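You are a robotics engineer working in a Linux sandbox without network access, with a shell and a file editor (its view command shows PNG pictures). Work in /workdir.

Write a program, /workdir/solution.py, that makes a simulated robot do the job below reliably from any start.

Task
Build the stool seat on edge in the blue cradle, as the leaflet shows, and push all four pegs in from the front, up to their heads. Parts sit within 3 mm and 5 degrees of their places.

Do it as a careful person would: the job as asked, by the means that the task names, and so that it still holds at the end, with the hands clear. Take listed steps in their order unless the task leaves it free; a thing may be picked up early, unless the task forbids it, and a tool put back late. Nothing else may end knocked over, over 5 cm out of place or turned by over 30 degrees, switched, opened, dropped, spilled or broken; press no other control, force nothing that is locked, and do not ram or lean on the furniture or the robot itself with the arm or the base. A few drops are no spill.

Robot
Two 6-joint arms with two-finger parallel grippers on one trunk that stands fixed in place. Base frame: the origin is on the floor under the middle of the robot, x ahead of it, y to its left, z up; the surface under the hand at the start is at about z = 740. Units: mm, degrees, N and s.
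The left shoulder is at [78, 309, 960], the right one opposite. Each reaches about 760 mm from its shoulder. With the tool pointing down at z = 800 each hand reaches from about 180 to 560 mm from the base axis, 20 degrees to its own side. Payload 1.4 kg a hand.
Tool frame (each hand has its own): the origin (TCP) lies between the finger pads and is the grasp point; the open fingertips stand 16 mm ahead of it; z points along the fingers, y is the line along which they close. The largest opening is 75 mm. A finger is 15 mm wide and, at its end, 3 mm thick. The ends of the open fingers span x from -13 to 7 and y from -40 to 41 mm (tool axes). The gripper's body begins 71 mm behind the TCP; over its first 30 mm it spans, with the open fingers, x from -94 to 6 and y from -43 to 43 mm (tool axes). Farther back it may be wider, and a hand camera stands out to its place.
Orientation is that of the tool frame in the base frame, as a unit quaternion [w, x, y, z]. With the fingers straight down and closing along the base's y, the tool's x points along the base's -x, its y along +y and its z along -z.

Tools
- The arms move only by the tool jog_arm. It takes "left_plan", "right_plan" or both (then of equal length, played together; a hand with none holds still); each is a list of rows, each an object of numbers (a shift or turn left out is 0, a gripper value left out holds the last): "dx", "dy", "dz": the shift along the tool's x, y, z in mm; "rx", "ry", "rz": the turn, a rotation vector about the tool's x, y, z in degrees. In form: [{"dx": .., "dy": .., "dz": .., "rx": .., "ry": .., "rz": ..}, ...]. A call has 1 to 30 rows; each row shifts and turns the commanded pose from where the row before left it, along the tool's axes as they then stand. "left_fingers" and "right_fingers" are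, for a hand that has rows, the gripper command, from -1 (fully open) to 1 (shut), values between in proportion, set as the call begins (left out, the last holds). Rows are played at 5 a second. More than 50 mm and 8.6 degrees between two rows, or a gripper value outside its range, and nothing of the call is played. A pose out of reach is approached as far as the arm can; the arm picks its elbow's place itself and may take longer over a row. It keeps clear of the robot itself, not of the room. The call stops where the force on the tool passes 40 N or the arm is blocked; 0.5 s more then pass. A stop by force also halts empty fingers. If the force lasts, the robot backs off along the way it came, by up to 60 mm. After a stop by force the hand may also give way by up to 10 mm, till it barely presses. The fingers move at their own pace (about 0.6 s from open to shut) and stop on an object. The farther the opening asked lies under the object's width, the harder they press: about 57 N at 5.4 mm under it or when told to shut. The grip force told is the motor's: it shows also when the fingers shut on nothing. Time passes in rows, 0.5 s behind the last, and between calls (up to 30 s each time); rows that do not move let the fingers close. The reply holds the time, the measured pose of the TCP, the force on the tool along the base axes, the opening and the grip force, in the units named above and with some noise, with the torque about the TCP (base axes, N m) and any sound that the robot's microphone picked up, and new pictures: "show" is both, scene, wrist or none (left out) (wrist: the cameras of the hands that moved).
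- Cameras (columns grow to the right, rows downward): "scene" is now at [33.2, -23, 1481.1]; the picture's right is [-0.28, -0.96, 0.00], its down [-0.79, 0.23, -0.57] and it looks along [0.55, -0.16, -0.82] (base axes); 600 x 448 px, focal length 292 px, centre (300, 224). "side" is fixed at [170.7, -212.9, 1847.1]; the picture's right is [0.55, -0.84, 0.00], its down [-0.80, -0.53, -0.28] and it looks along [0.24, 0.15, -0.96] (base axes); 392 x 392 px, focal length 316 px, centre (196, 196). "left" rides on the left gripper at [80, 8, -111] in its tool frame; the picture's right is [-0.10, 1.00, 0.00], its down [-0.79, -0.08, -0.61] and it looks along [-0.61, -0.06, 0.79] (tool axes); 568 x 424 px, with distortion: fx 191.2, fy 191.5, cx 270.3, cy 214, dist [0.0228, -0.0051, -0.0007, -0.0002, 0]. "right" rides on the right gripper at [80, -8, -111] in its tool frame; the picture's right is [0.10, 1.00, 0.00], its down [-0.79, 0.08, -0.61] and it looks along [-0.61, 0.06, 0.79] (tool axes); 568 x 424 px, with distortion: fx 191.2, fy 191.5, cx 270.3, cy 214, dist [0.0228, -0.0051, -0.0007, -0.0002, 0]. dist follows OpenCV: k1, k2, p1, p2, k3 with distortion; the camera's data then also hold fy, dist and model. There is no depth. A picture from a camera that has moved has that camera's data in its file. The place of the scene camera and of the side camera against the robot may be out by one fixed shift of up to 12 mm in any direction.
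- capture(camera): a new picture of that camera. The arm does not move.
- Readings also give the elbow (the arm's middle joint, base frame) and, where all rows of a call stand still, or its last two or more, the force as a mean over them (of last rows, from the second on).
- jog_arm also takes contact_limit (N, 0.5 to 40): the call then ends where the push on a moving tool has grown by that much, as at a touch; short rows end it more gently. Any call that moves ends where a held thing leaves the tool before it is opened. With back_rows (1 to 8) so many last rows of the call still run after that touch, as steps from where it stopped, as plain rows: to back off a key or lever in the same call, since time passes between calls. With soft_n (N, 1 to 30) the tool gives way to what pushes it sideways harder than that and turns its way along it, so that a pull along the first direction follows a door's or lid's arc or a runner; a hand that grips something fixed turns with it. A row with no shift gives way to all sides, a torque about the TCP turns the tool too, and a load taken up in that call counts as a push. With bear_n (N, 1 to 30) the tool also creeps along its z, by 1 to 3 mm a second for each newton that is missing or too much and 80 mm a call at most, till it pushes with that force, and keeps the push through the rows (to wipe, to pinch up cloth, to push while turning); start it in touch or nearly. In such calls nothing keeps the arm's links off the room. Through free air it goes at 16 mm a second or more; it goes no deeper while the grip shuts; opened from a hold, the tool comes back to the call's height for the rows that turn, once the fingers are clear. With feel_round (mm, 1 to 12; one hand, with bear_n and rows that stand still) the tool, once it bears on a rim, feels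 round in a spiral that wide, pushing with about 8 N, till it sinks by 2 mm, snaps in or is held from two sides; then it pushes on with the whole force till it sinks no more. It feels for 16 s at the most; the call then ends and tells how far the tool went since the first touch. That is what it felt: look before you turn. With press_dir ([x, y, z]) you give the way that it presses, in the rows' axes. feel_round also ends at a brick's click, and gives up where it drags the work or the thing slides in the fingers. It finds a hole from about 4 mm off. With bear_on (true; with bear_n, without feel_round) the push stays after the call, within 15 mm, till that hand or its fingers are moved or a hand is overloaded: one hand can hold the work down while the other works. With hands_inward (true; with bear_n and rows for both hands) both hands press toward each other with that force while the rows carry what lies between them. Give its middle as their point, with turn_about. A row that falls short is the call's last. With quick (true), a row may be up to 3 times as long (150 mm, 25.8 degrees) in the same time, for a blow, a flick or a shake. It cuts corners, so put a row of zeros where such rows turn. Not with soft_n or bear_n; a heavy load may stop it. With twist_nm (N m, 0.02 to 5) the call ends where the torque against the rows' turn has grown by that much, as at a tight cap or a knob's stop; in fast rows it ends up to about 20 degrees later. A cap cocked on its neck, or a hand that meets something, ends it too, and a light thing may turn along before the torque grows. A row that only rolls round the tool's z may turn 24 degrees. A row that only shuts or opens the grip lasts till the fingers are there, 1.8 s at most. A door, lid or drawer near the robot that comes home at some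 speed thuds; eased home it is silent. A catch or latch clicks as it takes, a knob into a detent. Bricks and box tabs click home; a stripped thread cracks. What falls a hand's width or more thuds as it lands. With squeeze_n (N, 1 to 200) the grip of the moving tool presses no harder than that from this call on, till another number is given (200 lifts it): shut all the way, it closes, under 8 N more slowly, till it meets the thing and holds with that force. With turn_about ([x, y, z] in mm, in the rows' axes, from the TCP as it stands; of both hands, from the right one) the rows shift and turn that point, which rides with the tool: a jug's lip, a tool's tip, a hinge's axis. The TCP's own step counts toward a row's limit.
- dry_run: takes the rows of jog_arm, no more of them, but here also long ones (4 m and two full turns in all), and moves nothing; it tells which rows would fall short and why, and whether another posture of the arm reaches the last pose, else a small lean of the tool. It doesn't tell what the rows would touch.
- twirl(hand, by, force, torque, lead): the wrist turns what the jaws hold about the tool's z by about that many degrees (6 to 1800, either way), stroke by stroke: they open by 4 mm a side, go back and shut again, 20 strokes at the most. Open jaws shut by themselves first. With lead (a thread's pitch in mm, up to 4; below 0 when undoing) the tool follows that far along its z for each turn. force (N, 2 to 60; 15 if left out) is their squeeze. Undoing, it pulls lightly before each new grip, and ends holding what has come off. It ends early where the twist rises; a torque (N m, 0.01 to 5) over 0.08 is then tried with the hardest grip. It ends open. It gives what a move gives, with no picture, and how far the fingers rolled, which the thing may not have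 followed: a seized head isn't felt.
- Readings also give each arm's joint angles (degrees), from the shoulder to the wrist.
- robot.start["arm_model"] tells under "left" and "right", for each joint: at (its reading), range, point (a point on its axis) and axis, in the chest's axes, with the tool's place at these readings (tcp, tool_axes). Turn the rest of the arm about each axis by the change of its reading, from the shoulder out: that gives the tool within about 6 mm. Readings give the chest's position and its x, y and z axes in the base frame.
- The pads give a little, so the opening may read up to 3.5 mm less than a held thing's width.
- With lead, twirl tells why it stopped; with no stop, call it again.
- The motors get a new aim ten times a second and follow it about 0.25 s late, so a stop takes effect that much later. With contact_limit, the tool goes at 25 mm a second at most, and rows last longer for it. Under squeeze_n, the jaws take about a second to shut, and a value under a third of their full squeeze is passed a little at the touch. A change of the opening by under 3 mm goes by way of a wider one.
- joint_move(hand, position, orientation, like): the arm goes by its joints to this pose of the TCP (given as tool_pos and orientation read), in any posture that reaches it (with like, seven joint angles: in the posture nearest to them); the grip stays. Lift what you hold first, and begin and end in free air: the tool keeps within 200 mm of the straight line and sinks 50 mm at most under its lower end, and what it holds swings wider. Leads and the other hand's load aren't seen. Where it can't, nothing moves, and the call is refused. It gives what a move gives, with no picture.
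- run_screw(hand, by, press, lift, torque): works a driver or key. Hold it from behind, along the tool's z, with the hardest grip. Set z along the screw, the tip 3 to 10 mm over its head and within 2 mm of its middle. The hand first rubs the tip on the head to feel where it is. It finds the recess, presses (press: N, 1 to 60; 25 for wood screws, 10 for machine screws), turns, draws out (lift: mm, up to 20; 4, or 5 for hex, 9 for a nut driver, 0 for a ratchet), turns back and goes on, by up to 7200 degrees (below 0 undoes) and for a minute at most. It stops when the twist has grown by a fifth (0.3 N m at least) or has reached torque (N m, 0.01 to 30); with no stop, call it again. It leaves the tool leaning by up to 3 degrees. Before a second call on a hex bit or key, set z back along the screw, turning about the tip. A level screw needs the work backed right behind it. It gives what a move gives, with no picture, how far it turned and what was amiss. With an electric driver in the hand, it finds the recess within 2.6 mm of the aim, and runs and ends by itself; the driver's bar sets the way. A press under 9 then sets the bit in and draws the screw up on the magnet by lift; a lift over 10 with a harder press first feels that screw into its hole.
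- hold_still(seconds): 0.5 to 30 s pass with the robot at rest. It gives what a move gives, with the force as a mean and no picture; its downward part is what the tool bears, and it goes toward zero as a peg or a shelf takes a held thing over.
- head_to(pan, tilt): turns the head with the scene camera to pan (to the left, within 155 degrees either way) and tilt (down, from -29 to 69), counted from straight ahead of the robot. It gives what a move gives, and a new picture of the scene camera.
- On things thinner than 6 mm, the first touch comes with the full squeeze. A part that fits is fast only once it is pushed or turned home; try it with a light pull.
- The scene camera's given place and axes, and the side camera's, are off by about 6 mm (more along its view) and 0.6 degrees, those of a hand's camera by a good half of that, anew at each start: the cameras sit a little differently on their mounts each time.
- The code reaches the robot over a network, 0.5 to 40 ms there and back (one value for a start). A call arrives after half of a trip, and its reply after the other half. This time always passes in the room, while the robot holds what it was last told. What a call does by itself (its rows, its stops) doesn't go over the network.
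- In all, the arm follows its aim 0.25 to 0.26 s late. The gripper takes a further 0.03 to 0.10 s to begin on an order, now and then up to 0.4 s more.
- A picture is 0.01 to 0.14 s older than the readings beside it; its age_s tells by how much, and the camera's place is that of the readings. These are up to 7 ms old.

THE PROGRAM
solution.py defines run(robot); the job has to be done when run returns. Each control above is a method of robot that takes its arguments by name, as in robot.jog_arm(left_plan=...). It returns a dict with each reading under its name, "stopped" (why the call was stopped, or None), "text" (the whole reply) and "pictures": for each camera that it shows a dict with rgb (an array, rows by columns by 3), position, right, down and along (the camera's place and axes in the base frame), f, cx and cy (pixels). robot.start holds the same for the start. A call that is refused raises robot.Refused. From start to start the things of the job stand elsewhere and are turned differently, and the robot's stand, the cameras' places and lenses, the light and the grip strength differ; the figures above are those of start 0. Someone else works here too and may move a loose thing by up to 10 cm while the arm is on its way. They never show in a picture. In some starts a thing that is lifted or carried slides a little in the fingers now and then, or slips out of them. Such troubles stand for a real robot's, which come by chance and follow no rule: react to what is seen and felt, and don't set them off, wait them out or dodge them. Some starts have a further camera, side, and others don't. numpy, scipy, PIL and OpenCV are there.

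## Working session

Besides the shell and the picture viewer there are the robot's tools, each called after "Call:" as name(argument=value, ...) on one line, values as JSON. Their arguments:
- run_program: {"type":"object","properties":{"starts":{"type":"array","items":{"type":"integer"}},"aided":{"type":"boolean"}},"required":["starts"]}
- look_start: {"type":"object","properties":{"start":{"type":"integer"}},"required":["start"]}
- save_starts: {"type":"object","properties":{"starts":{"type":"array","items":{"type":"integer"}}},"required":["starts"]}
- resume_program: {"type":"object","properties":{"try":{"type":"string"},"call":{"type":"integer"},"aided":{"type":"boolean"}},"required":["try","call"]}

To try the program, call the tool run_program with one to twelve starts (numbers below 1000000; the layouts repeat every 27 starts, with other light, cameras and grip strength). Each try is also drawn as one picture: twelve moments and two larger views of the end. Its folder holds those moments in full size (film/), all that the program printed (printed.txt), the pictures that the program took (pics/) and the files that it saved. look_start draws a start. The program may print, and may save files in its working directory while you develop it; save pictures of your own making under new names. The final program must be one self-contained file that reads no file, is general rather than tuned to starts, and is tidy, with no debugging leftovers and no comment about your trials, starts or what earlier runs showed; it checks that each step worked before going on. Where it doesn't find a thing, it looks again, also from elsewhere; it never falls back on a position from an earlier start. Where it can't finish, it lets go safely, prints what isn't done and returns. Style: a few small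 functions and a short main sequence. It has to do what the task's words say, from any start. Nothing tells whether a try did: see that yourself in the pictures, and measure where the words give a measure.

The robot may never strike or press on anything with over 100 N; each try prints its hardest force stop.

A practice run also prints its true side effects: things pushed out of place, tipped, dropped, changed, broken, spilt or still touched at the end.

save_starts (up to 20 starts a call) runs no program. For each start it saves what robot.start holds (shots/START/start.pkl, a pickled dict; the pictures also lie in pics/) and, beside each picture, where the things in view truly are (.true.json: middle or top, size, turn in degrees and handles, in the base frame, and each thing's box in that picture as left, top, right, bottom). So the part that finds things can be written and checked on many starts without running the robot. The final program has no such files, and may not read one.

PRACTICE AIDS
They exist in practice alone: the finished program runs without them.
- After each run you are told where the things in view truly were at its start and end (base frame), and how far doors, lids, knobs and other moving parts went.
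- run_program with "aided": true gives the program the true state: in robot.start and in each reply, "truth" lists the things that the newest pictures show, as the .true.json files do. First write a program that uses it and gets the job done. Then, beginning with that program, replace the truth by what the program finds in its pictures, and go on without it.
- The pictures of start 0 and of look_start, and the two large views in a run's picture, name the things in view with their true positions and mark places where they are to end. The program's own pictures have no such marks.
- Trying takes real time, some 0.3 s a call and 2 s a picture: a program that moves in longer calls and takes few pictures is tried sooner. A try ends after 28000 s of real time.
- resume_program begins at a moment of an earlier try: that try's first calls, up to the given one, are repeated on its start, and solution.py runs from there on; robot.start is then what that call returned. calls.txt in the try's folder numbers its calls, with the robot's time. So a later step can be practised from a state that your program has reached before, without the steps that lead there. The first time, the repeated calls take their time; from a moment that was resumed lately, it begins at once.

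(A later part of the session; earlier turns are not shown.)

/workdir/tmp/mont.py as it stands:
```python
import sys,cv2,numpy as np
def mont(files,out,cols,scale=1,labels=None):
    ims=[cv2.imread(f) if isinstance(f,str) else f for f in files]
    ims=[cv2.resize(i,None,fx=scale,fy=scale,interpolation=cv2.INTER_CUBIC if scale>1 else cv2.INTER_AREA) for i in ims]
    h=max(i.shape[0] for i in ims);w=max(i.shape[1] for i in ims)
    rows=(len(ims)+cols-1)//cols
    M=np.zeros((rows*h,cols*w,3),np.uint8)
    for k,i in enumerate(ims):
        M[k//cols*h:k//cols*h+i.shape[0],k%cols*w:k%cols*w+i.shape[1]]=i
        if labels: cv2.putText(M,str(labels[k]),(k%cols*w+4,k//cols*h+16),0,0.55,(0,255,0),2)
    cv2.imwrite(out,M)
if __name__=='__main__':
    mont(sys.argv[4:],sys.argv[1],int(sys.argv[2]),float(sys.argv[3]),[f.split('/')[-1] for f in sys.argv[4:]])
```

View /workdir/tmp/m.png

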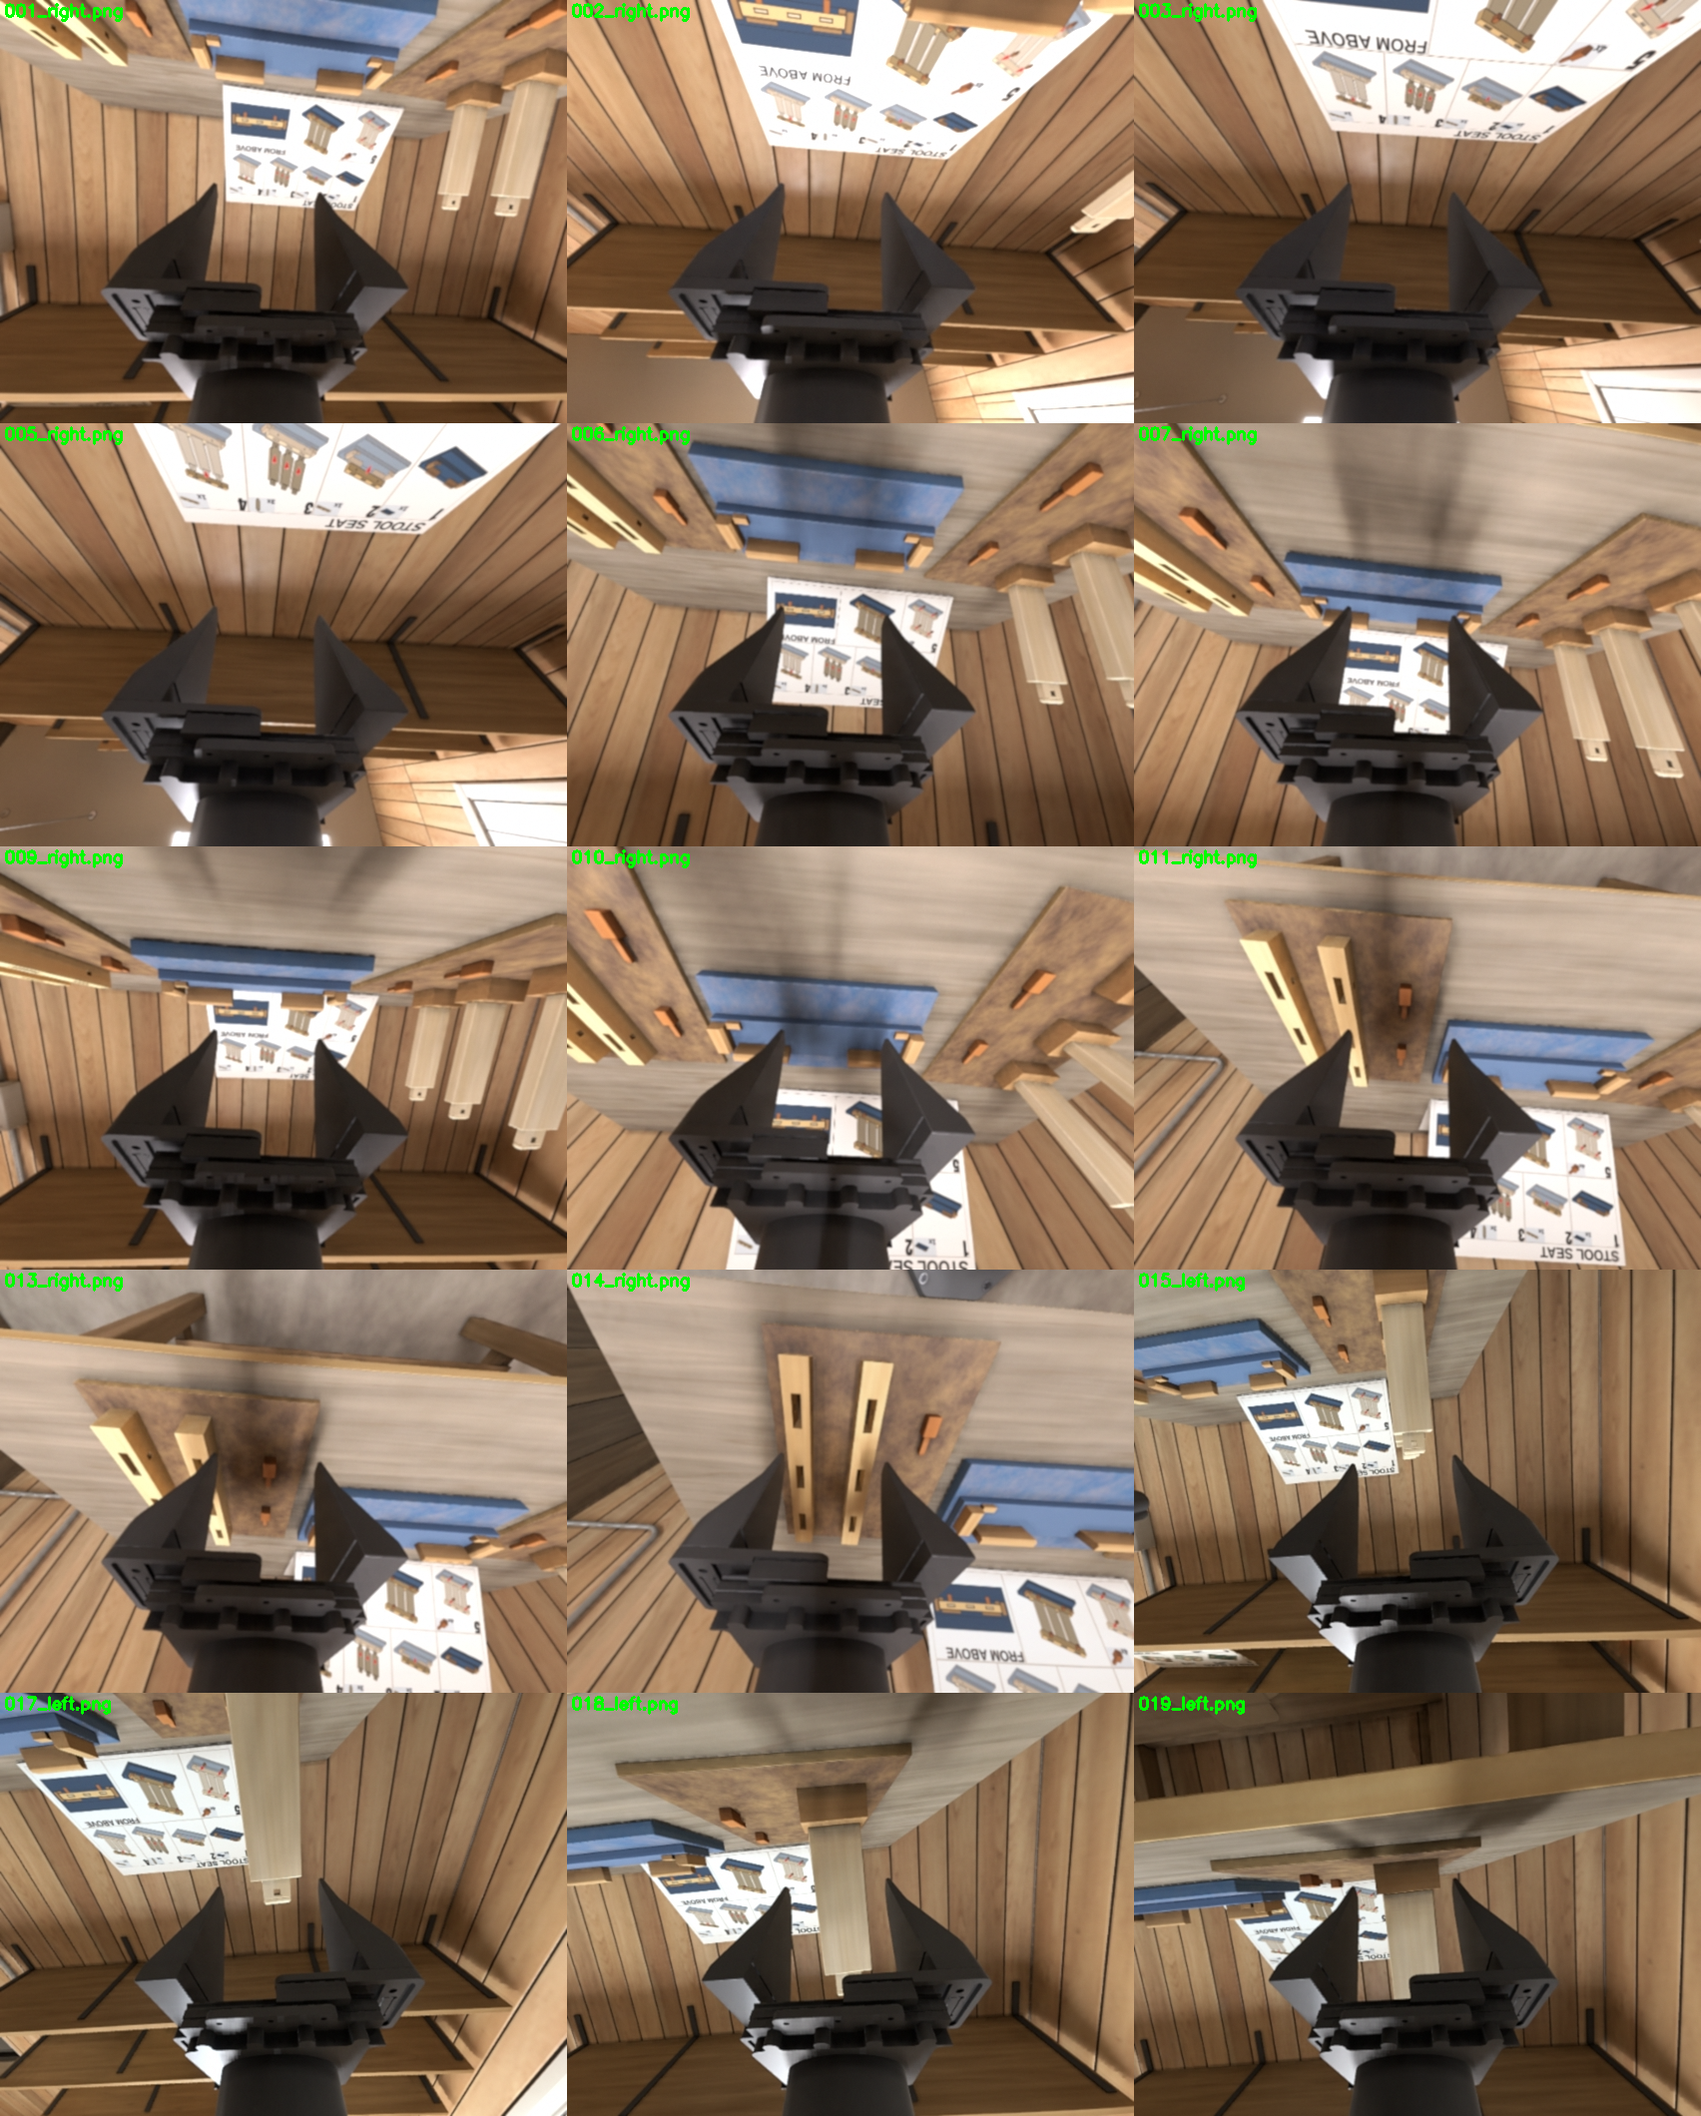

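```bash
cd /workdir; mkdir -p dev; cat > dev/base0.py <<'E'
import numpy as np, os, pickle, time
from scipy.spatial.transform import Rotation as Rot
def Rq(q): return Rot.from_quat([q[1],q[2],q[3],q[0]]).as_matrix()
def frame(z,y):
    z=np.array(z,float);z/=np.linalg.norm(z);y=np.array(y,float);y-=z*(y@z);y/=np.linalg.norm(y)
    return np.column_stack([np.cross(y,z),y,z])
def tilt(deg,yaw=0,roll=0):
    return Rot.from_euler('z',yaw,degrees=True).as_matrix()@frame([np.sin(np.radians(deg)),0,-np.cos(np.radians(deg))],[0,1,0])@Rot.from_euler('z',roll,degrees=True).as_matrix()
LOG=[]
class Arm:
    def __init__(s,robot,h):
        s.r=robot;s.h=h;s.p=np.array(robot.start[h+'_tool_pos']);s.R=Rq(robot.start[h+'_orientation'])
    def rows(s,p,R,step=35,ang=7):
        p=np.array(p,float)
        rv=Rot.from_matrix(s.R.T@R).as_rotvec()
        n=int(max(1,np.ceil(np.linalg.norm(p-s.p)/step),np.ceil(np.degrees(np.linalg.norm(rv))/ang)))
        out=[]
        for i in range(n):
            Ri=s.R@Rot.from_rotvec(rv*i/n).as_matrix()
            d=Ri.T@(p-s.p)/n;r=np.degrees(rv/n)
            out.append(dict(dx=d[0],dy=d[1],dz=d[2],rx=r[0],ry=r[1],rz=r[2]))
        return out
    def go(s,p,R,**k):
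        rows=s.rows(p,R)+[{}]
        o=s.r.jog_arm(**{s.h+'_plan':rows},**k)
        s.p=np.array(p,float);s.R=R
        e=Rot.from_matrix(Rq(o[s.h+'_orientation'])@R.T).as_rotvec(degrees=True)
        print(s.h,np.round(p),'err',np.round(np.array(o[s.h+'_tool_pos'])-p,1),np.round(e,1),o['stopped'],o[s.h+'_joint angles'],o[s.h+'_ft_force'],o['text'].split('t: ')[0][:300])
        LOG.append(o); pickle.dump(LOG,open('log.pkl','wb'))
        return o
E
cat > solution.py <<'E'
import sys; sys.path.insert(0,'/workdir/dev')
from base0 import *
def run(robot):
    L=Arm(robot,'left');R=Arm(robot,'right')
    w=dict(show='wrist')
    R.go([400,-150,960],tilt(40))
    R.go([600,-70,940],tilt(45,20),**w)
    R.go([620,-70,930],tilt(52,25),**w)
    R.go([620,-150,840],tilt(45,20),**w)
    R.go([600,-160,830],tilt(45,20),**w)
    R.go([570,-170,830],tilt(25,10),**w)
    R.go([560,-70,830],tilt(25,60),**w)
    R.go([560,-70,830],tilt(25,-40),**w)
    R.go([520,-275,830],tilt(35,0))
    R.go([530,-275,790],tilt(40,0),**w)
    R.go([460,-300,805],tilt(45,-80),**w)
    R.go([440,-360,805],tilt(45,-85),**w)
    R.go([520,-342,810],tilt(30,0),**w)
    R.go([470,-342,810],tilt(0,0),**w)
    L.go([330,300,1020],tilt(40))
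    L.go([510,283,1000],tilt(50),**w)
    L.go([500,283,1030],tilt(25),**w)
    L.go([460,250,1010],tilt(45,-80),**w)
    L.go([500,283,1010],tilt(62,-10),**w)
E
```

```text
(no output)
```

Call:
run_program(starts=[9])

```text
start 9: the program ran to its end; ended at 40 s after 19 calls; force stops 0; side effects: none; picture: runs/005_start9/film.png
truly, at the start (base frame, mm): seat slat middle [460.0, 286.0, 859.0], turned -95.0 degrees; seat slat middle [540.0, 279.0, 859.0], turned -95.0 degrees; seat slat middle [619.0, 273.0, 859.0], turned -95.0 degrees; mortised rail middle [507.0, -342.0, 764.0], turned 0.0 degrees; square peg middle [481.0, 174.0, 756.0], turned -95.0 degrees; square peg middle [458.0, -272.0, 756.0], turned -90.0 degrees; mortised rail middle [507.0, -410.0, 764.0], turned 0.0 degrees; square peg middle [580.0, 165.0, 756.0], turned -95.0 degrees; square peg middle [558.0, -272.0, 756.0], turned -90.0 degrees; parts board middle [507.0, -337.0, 744.0], turned -90.0 degrees; parts board middle [536.0, 235.0, 759.0], turned -95.0 degrees
truly, at the end (base frame, mm): seat slat middle [460.0, 286.0, 859.0], turned -95.0 degrees; seat slat middle [540.0, 279.0, 859.0], turned -95.0 degrees; seat slat middle [619.0, 273.0, 859.0], turned -95.0 degrees; mortised rail middle [507.0, -345.0, 764.0], turned 0.0 degrees; square peg middle [481.0, 174.0, 756.0], turned -95.0 degrees; square peg middle [458.0, -272.0, 756.0], turned -90.0 degrees; mortised rail middle [507.0, -410.0, 764.0], turned 0.0 degrees; square peg middle [580.0, 165.0, 756.0], turned -95.0 degrees; square peg middle [558.0, -272.0, 756.0], turned -90.0 degrees; parts board middle [507.0, -337.0, 744.0], turned -90.0 degrees; parts board middle [536.0,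 235.0, 759.0], turned -95.0 degrees; seat cradle middle [557.0, -70.0, 770.0], turned -90.0 degrees; seat leaflet middle [816.0, 10.0, 873.0], turned -92.0 degrees
right [ 400 -150  960] err [-3.9 -2.4  4.3] [-0.1  1.2  1.3] None [28.8, -1.7, 0.0, 115.1, 31.1, 107.0, 22.2] [-0.9, -2.6, 0.5] 
right [600 -70 940] err [0.6 5.4 9.2] [ 0.6 -1.7 -0.9] None [24.3, 41.0, 0.0, 65.8, 26.6, 93.7, 3.7] [-12.0, -3.9, -3.7] 
right [620 -70 930] err [-1.6  2.5 11.4] [-0.1 -0.  -1.1] None [22.4, 40.9, 0.0, 70.9, 16.3, 88.8, -1.0] [-0.4, 1.4, 2.6] 
right [ 620 -150  840] err [ 1.  -1.1 14.4] [-0.  -0.5 -1.1] None [14.2, 44.8, 0.0, 80.7, 9.2, 86.8, -3.4] [0.2, 0.7, 3.6] 
right [ 600 -160  830] err [ -7.2   0.6 -15.9] [-0.8  2.6 -0.8] None [14.0, 44.3, 0.0, 89.7, 3.8, 86.4, -3.8] [9.9, 3.5, -2.2] 
right [ 570 -170  830] err [4.6 1.  8.6] [ 0.7 -1.5  1.1] None [14.3, 48.5, 0.0, 69.4, 35.4, 91.0, 3.1] [-11.3, -3.0, -0.4] 
right [560 -70 830] err [ 7.6 -3.5 10.7] [ 0.  -2.  -1.9] None [22.4, 58.8, 0.0, 49.3, 49.4, 76.4, -33.4] [-13.8, -5.3, -1.8] 
right [560 -70 830] err [ 7.3  1.5 14.1] [ 1.8 -2.   1. ] None [27.2, 73.4, 0.0, 18.9, 74.5, 112.0, 64.1] [-4.0, -3.2, 1.0] 
right [ 520 -275  830] err [-6.6 -4.4 -6.9] [-0.5  2.4 -1.8] None [3.4, 29.9, 0.0, 107.4, 10.2, 93.2, 4.1] [9.2, 0.5, -2.3] 
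right [ 530 -275  790] err [ 0.6 -1.7 12.3] [ 0.1  0.  -1. ] None [3.5, 32.6, 0.0, 112.9, -5.3, 92.9, 3.6] [1.1, 0.2, 2.9] 
right [ 460 -300  805] err [-0.9  0.1  3.6] [ 0.9 -0.6  0.5] None [12.2, 37.4, 0.0, 99.3, 44.3, 134.2, 92.4] [-7.7, -4.0, 0.7] 
right [ 440 -360  805] err [-8.8  3.4 -7. ] [ 0.4  1.9 -0.7] None [4.4, 35.5, 0.0, 105.7, 40.7, 134.5, 90.2] [3.7, 1.1, -2.6] 
right [ 520 -342  810] err [2.9 1.7 6.8] [-0.8 -2.  -1.3] None [-5.1, 32.9, 0.0, 104.0, 11.2, 88.8, -3.7] [-8.2, 1.8, 0.6] 
right [ 470 -342  810] err [4.  4.7 3.8] [ 0.6 -2.2 -0.7] None [-5.0, 46.9, 0.0, 76.5, 54.5, 89.3, -4.2] [-11.6, 1.2, -0.1] 
left [ 330  300 1020] err [-5.4  0.5  0.6] [-0.3  1.6 -1.2] None [-0.9, -26.8, 0.0, 121.3, 47.1, 88.4, -1.4] [3.3, 2.4, 3.6] 
left [ 510  283 1000] err [-14.8   5.5  -6.5] [ 0.   2.2 -0.6] None [1.7, 3.8, 0.0, 108.2, 20.2, 90.8, 0.7] [-7.0, 1.8, -2.1] 
left [ 500  283 1030] err [2.4 3.8 6.1] [ 0.1 -2.3 -0.4] None [1.9, 24.4, 0.0, 63.4, 64.9, 90.7, 1.2] [-10.2, 1.1, -6.4] 
left [ 460  250 1010] err [-1.   0.8  2.2] [ 1.2 -0.3  0.9] None [-4.9, 23.5, 0.0, 72.6, 77.7, 46.3, -81.8] [-7.7, -3.8, -4.3] 
left [ 500  283 1010] err [-0.2  0.7 -9.4] [ 0.1  1.9 -1.3] None [-1.5, -1.6, 0.0, 120.2, 2.0, 78.8, -6.2] [7.3, 1.4, 2.0]
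```

```bash
cd /workdir; python3 - <<'E'
import sys,glob; sys.path.insert(0,'tmp')
from mont import *
fs=sorted(glob.glob('runs/005_start9/pics/*.png'))[4:]
ims=[cv2.imread(f)[:260][::-1,::-1] for f in fs]
mont(ims,'tmp/m.png',3,1,[f.split('/')[-1] for f in fs])
E
```

```text
(no output)
```

View /workdir/tmp/m.png

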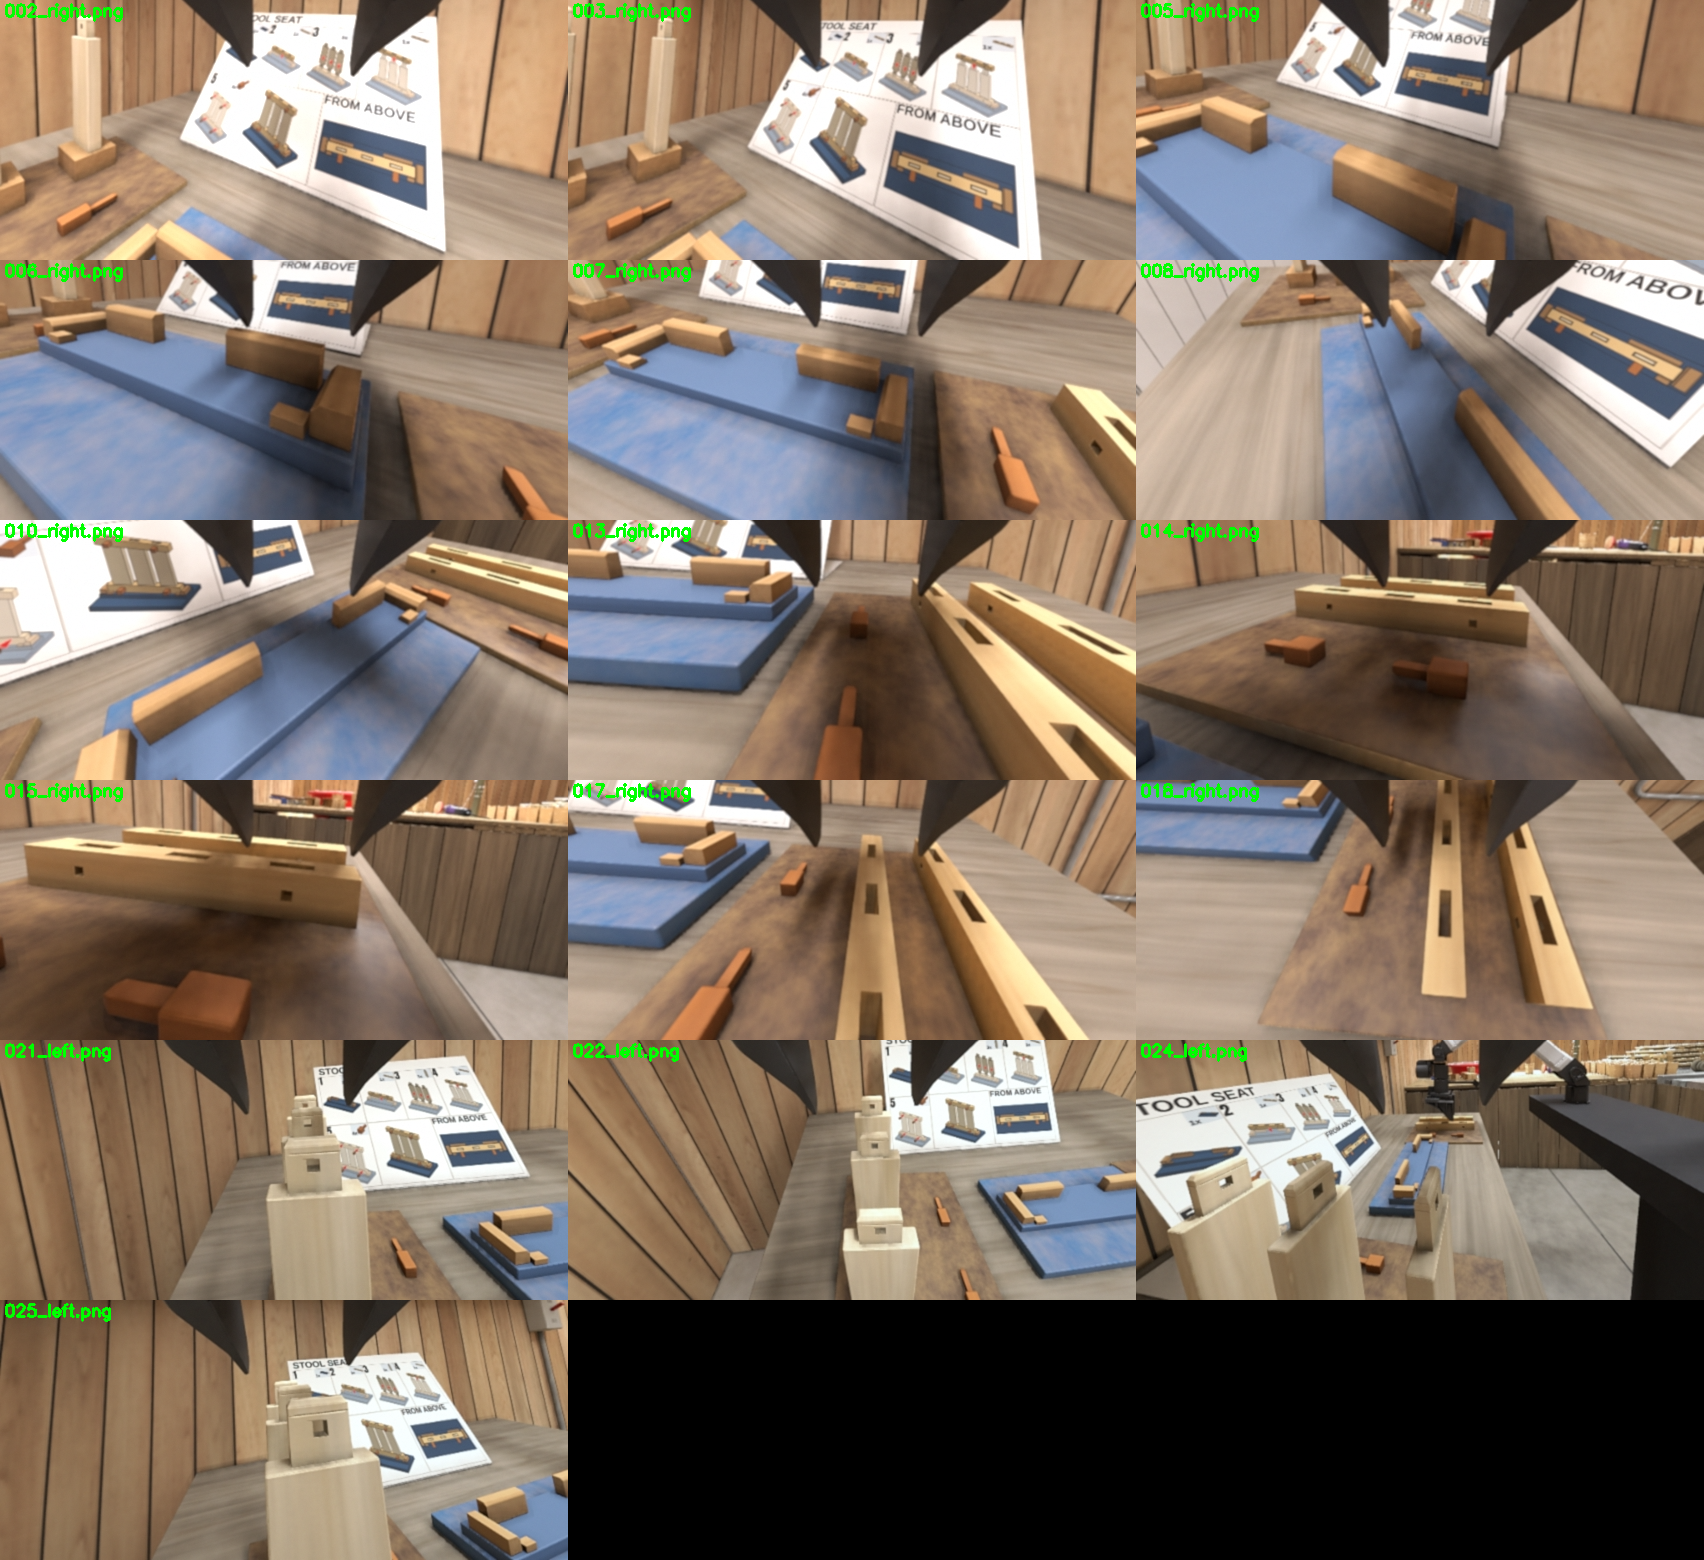

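```bash
cd /workdir; cat > tmp/crop.py <<'E'
import sys,cv2,numpy as np
def crop(f,x0,y0,x1,y1,s,gain=1.0,flip=False,grid=True):
    im=cv2.imread(f) if isinstance(f,str) else f
    M=np.array([[s,0,-(x0-0.5)*s-0.5],[0,s,-(y0-0.5)*s-0.5]],float)
    o=cv2.warpAffine(im,M,(int((x1-x0)*s),int((y1-y0)*s)),flags=cv2.INTER_CUBIC)
    o=(255*(o/255.)**(1/gain)).astype(np.uint8)
    if grid:
        for x in range((x0+19)//20*20,x1,20):
            X=int((x-x0+.5)*s);cv2.line(o,(X,0),(X,8),(0,255,0),1);cv2.putText(o,str(x),(X+2,18),0,0.4,(0,255,0),1)
        for y in range((y0+19)//20*20,y1,20):
            Y=int((y-y0+.5)*s);cv2.line(o,(0,Y),(8,Y),(0,255,0),1);cv2.putText(o,str(y),(10,Y+4),0,0.4,(0,255,0),1)
    return o[::-1,::-1].copy() if flip else o
E
python3 - <<'E'
import sys; sys.path.insert(0,'tmp')
from mont import *; from crop import crop
d='runs/005_start9/pics/'
ims=[crop(d+'006_right.png',180,20,380,200,4,1.5,True,False),crop(d+'005_right.png',200,0,400,180,4,1.3,True,False),crop(d+'025_left.png',170,40,370,220,4,1,True,False),crop(d+'003_right.png',90,0,290,180,4,0.8,True,False)]
mont(ims,'tmp/m.png',2,1)
E
```

```text
(no output)
```

View /workdir/tmp/m.png

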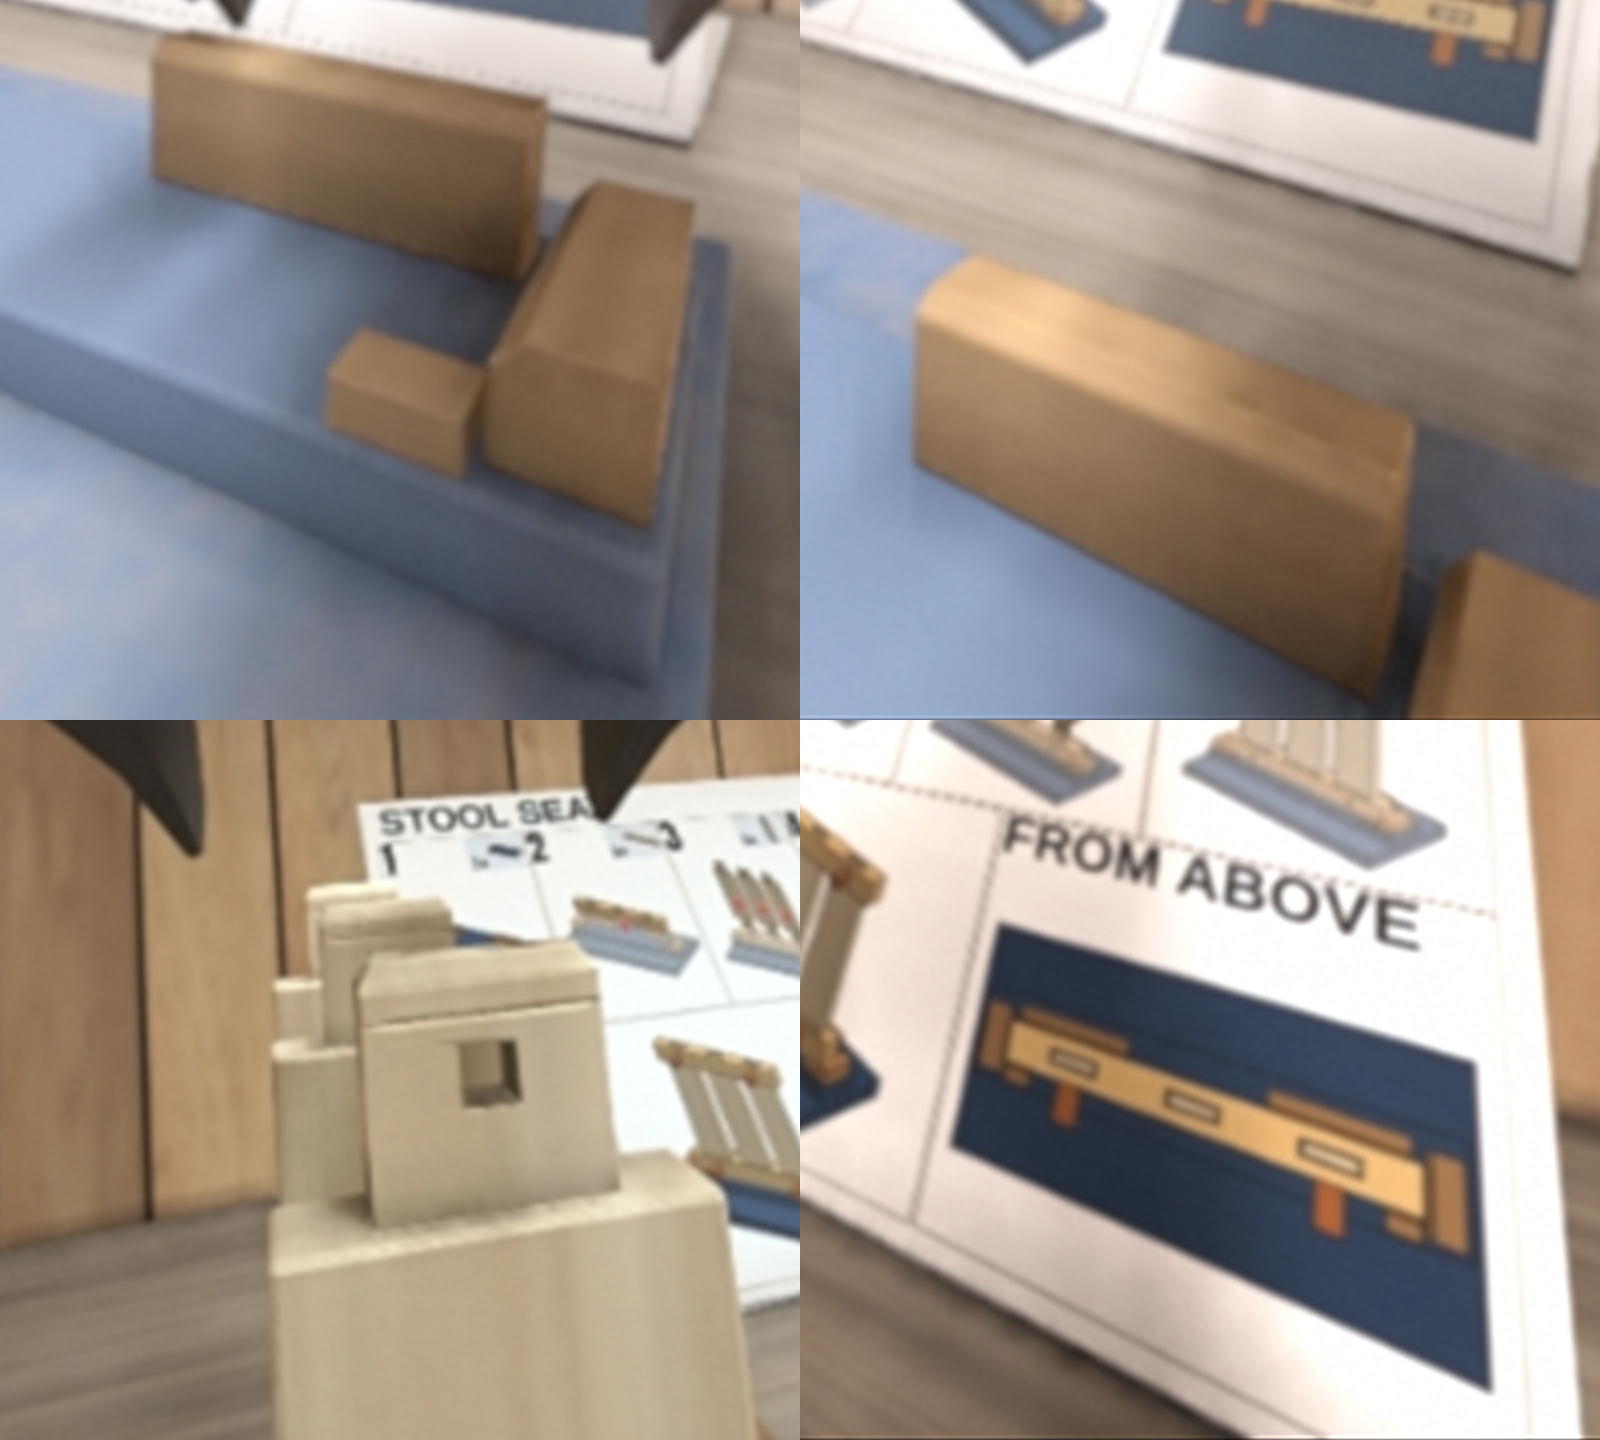

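```bash
cd /workdir; python3 - <<'E'
import sys; sys.path.insert(0,'tmp')
from mont import *; from crop import crop
d='runs/005_start9/pics/'
ims=[crop('runs/004_start9/pics/006_right.png',110,10,410,160,5,1.3),crop(d+'007_right.png',210,0,568,210,4,1.4)]
mont(ims,'tmp/m.png',1,1)
E
```

```text
(no output)
```

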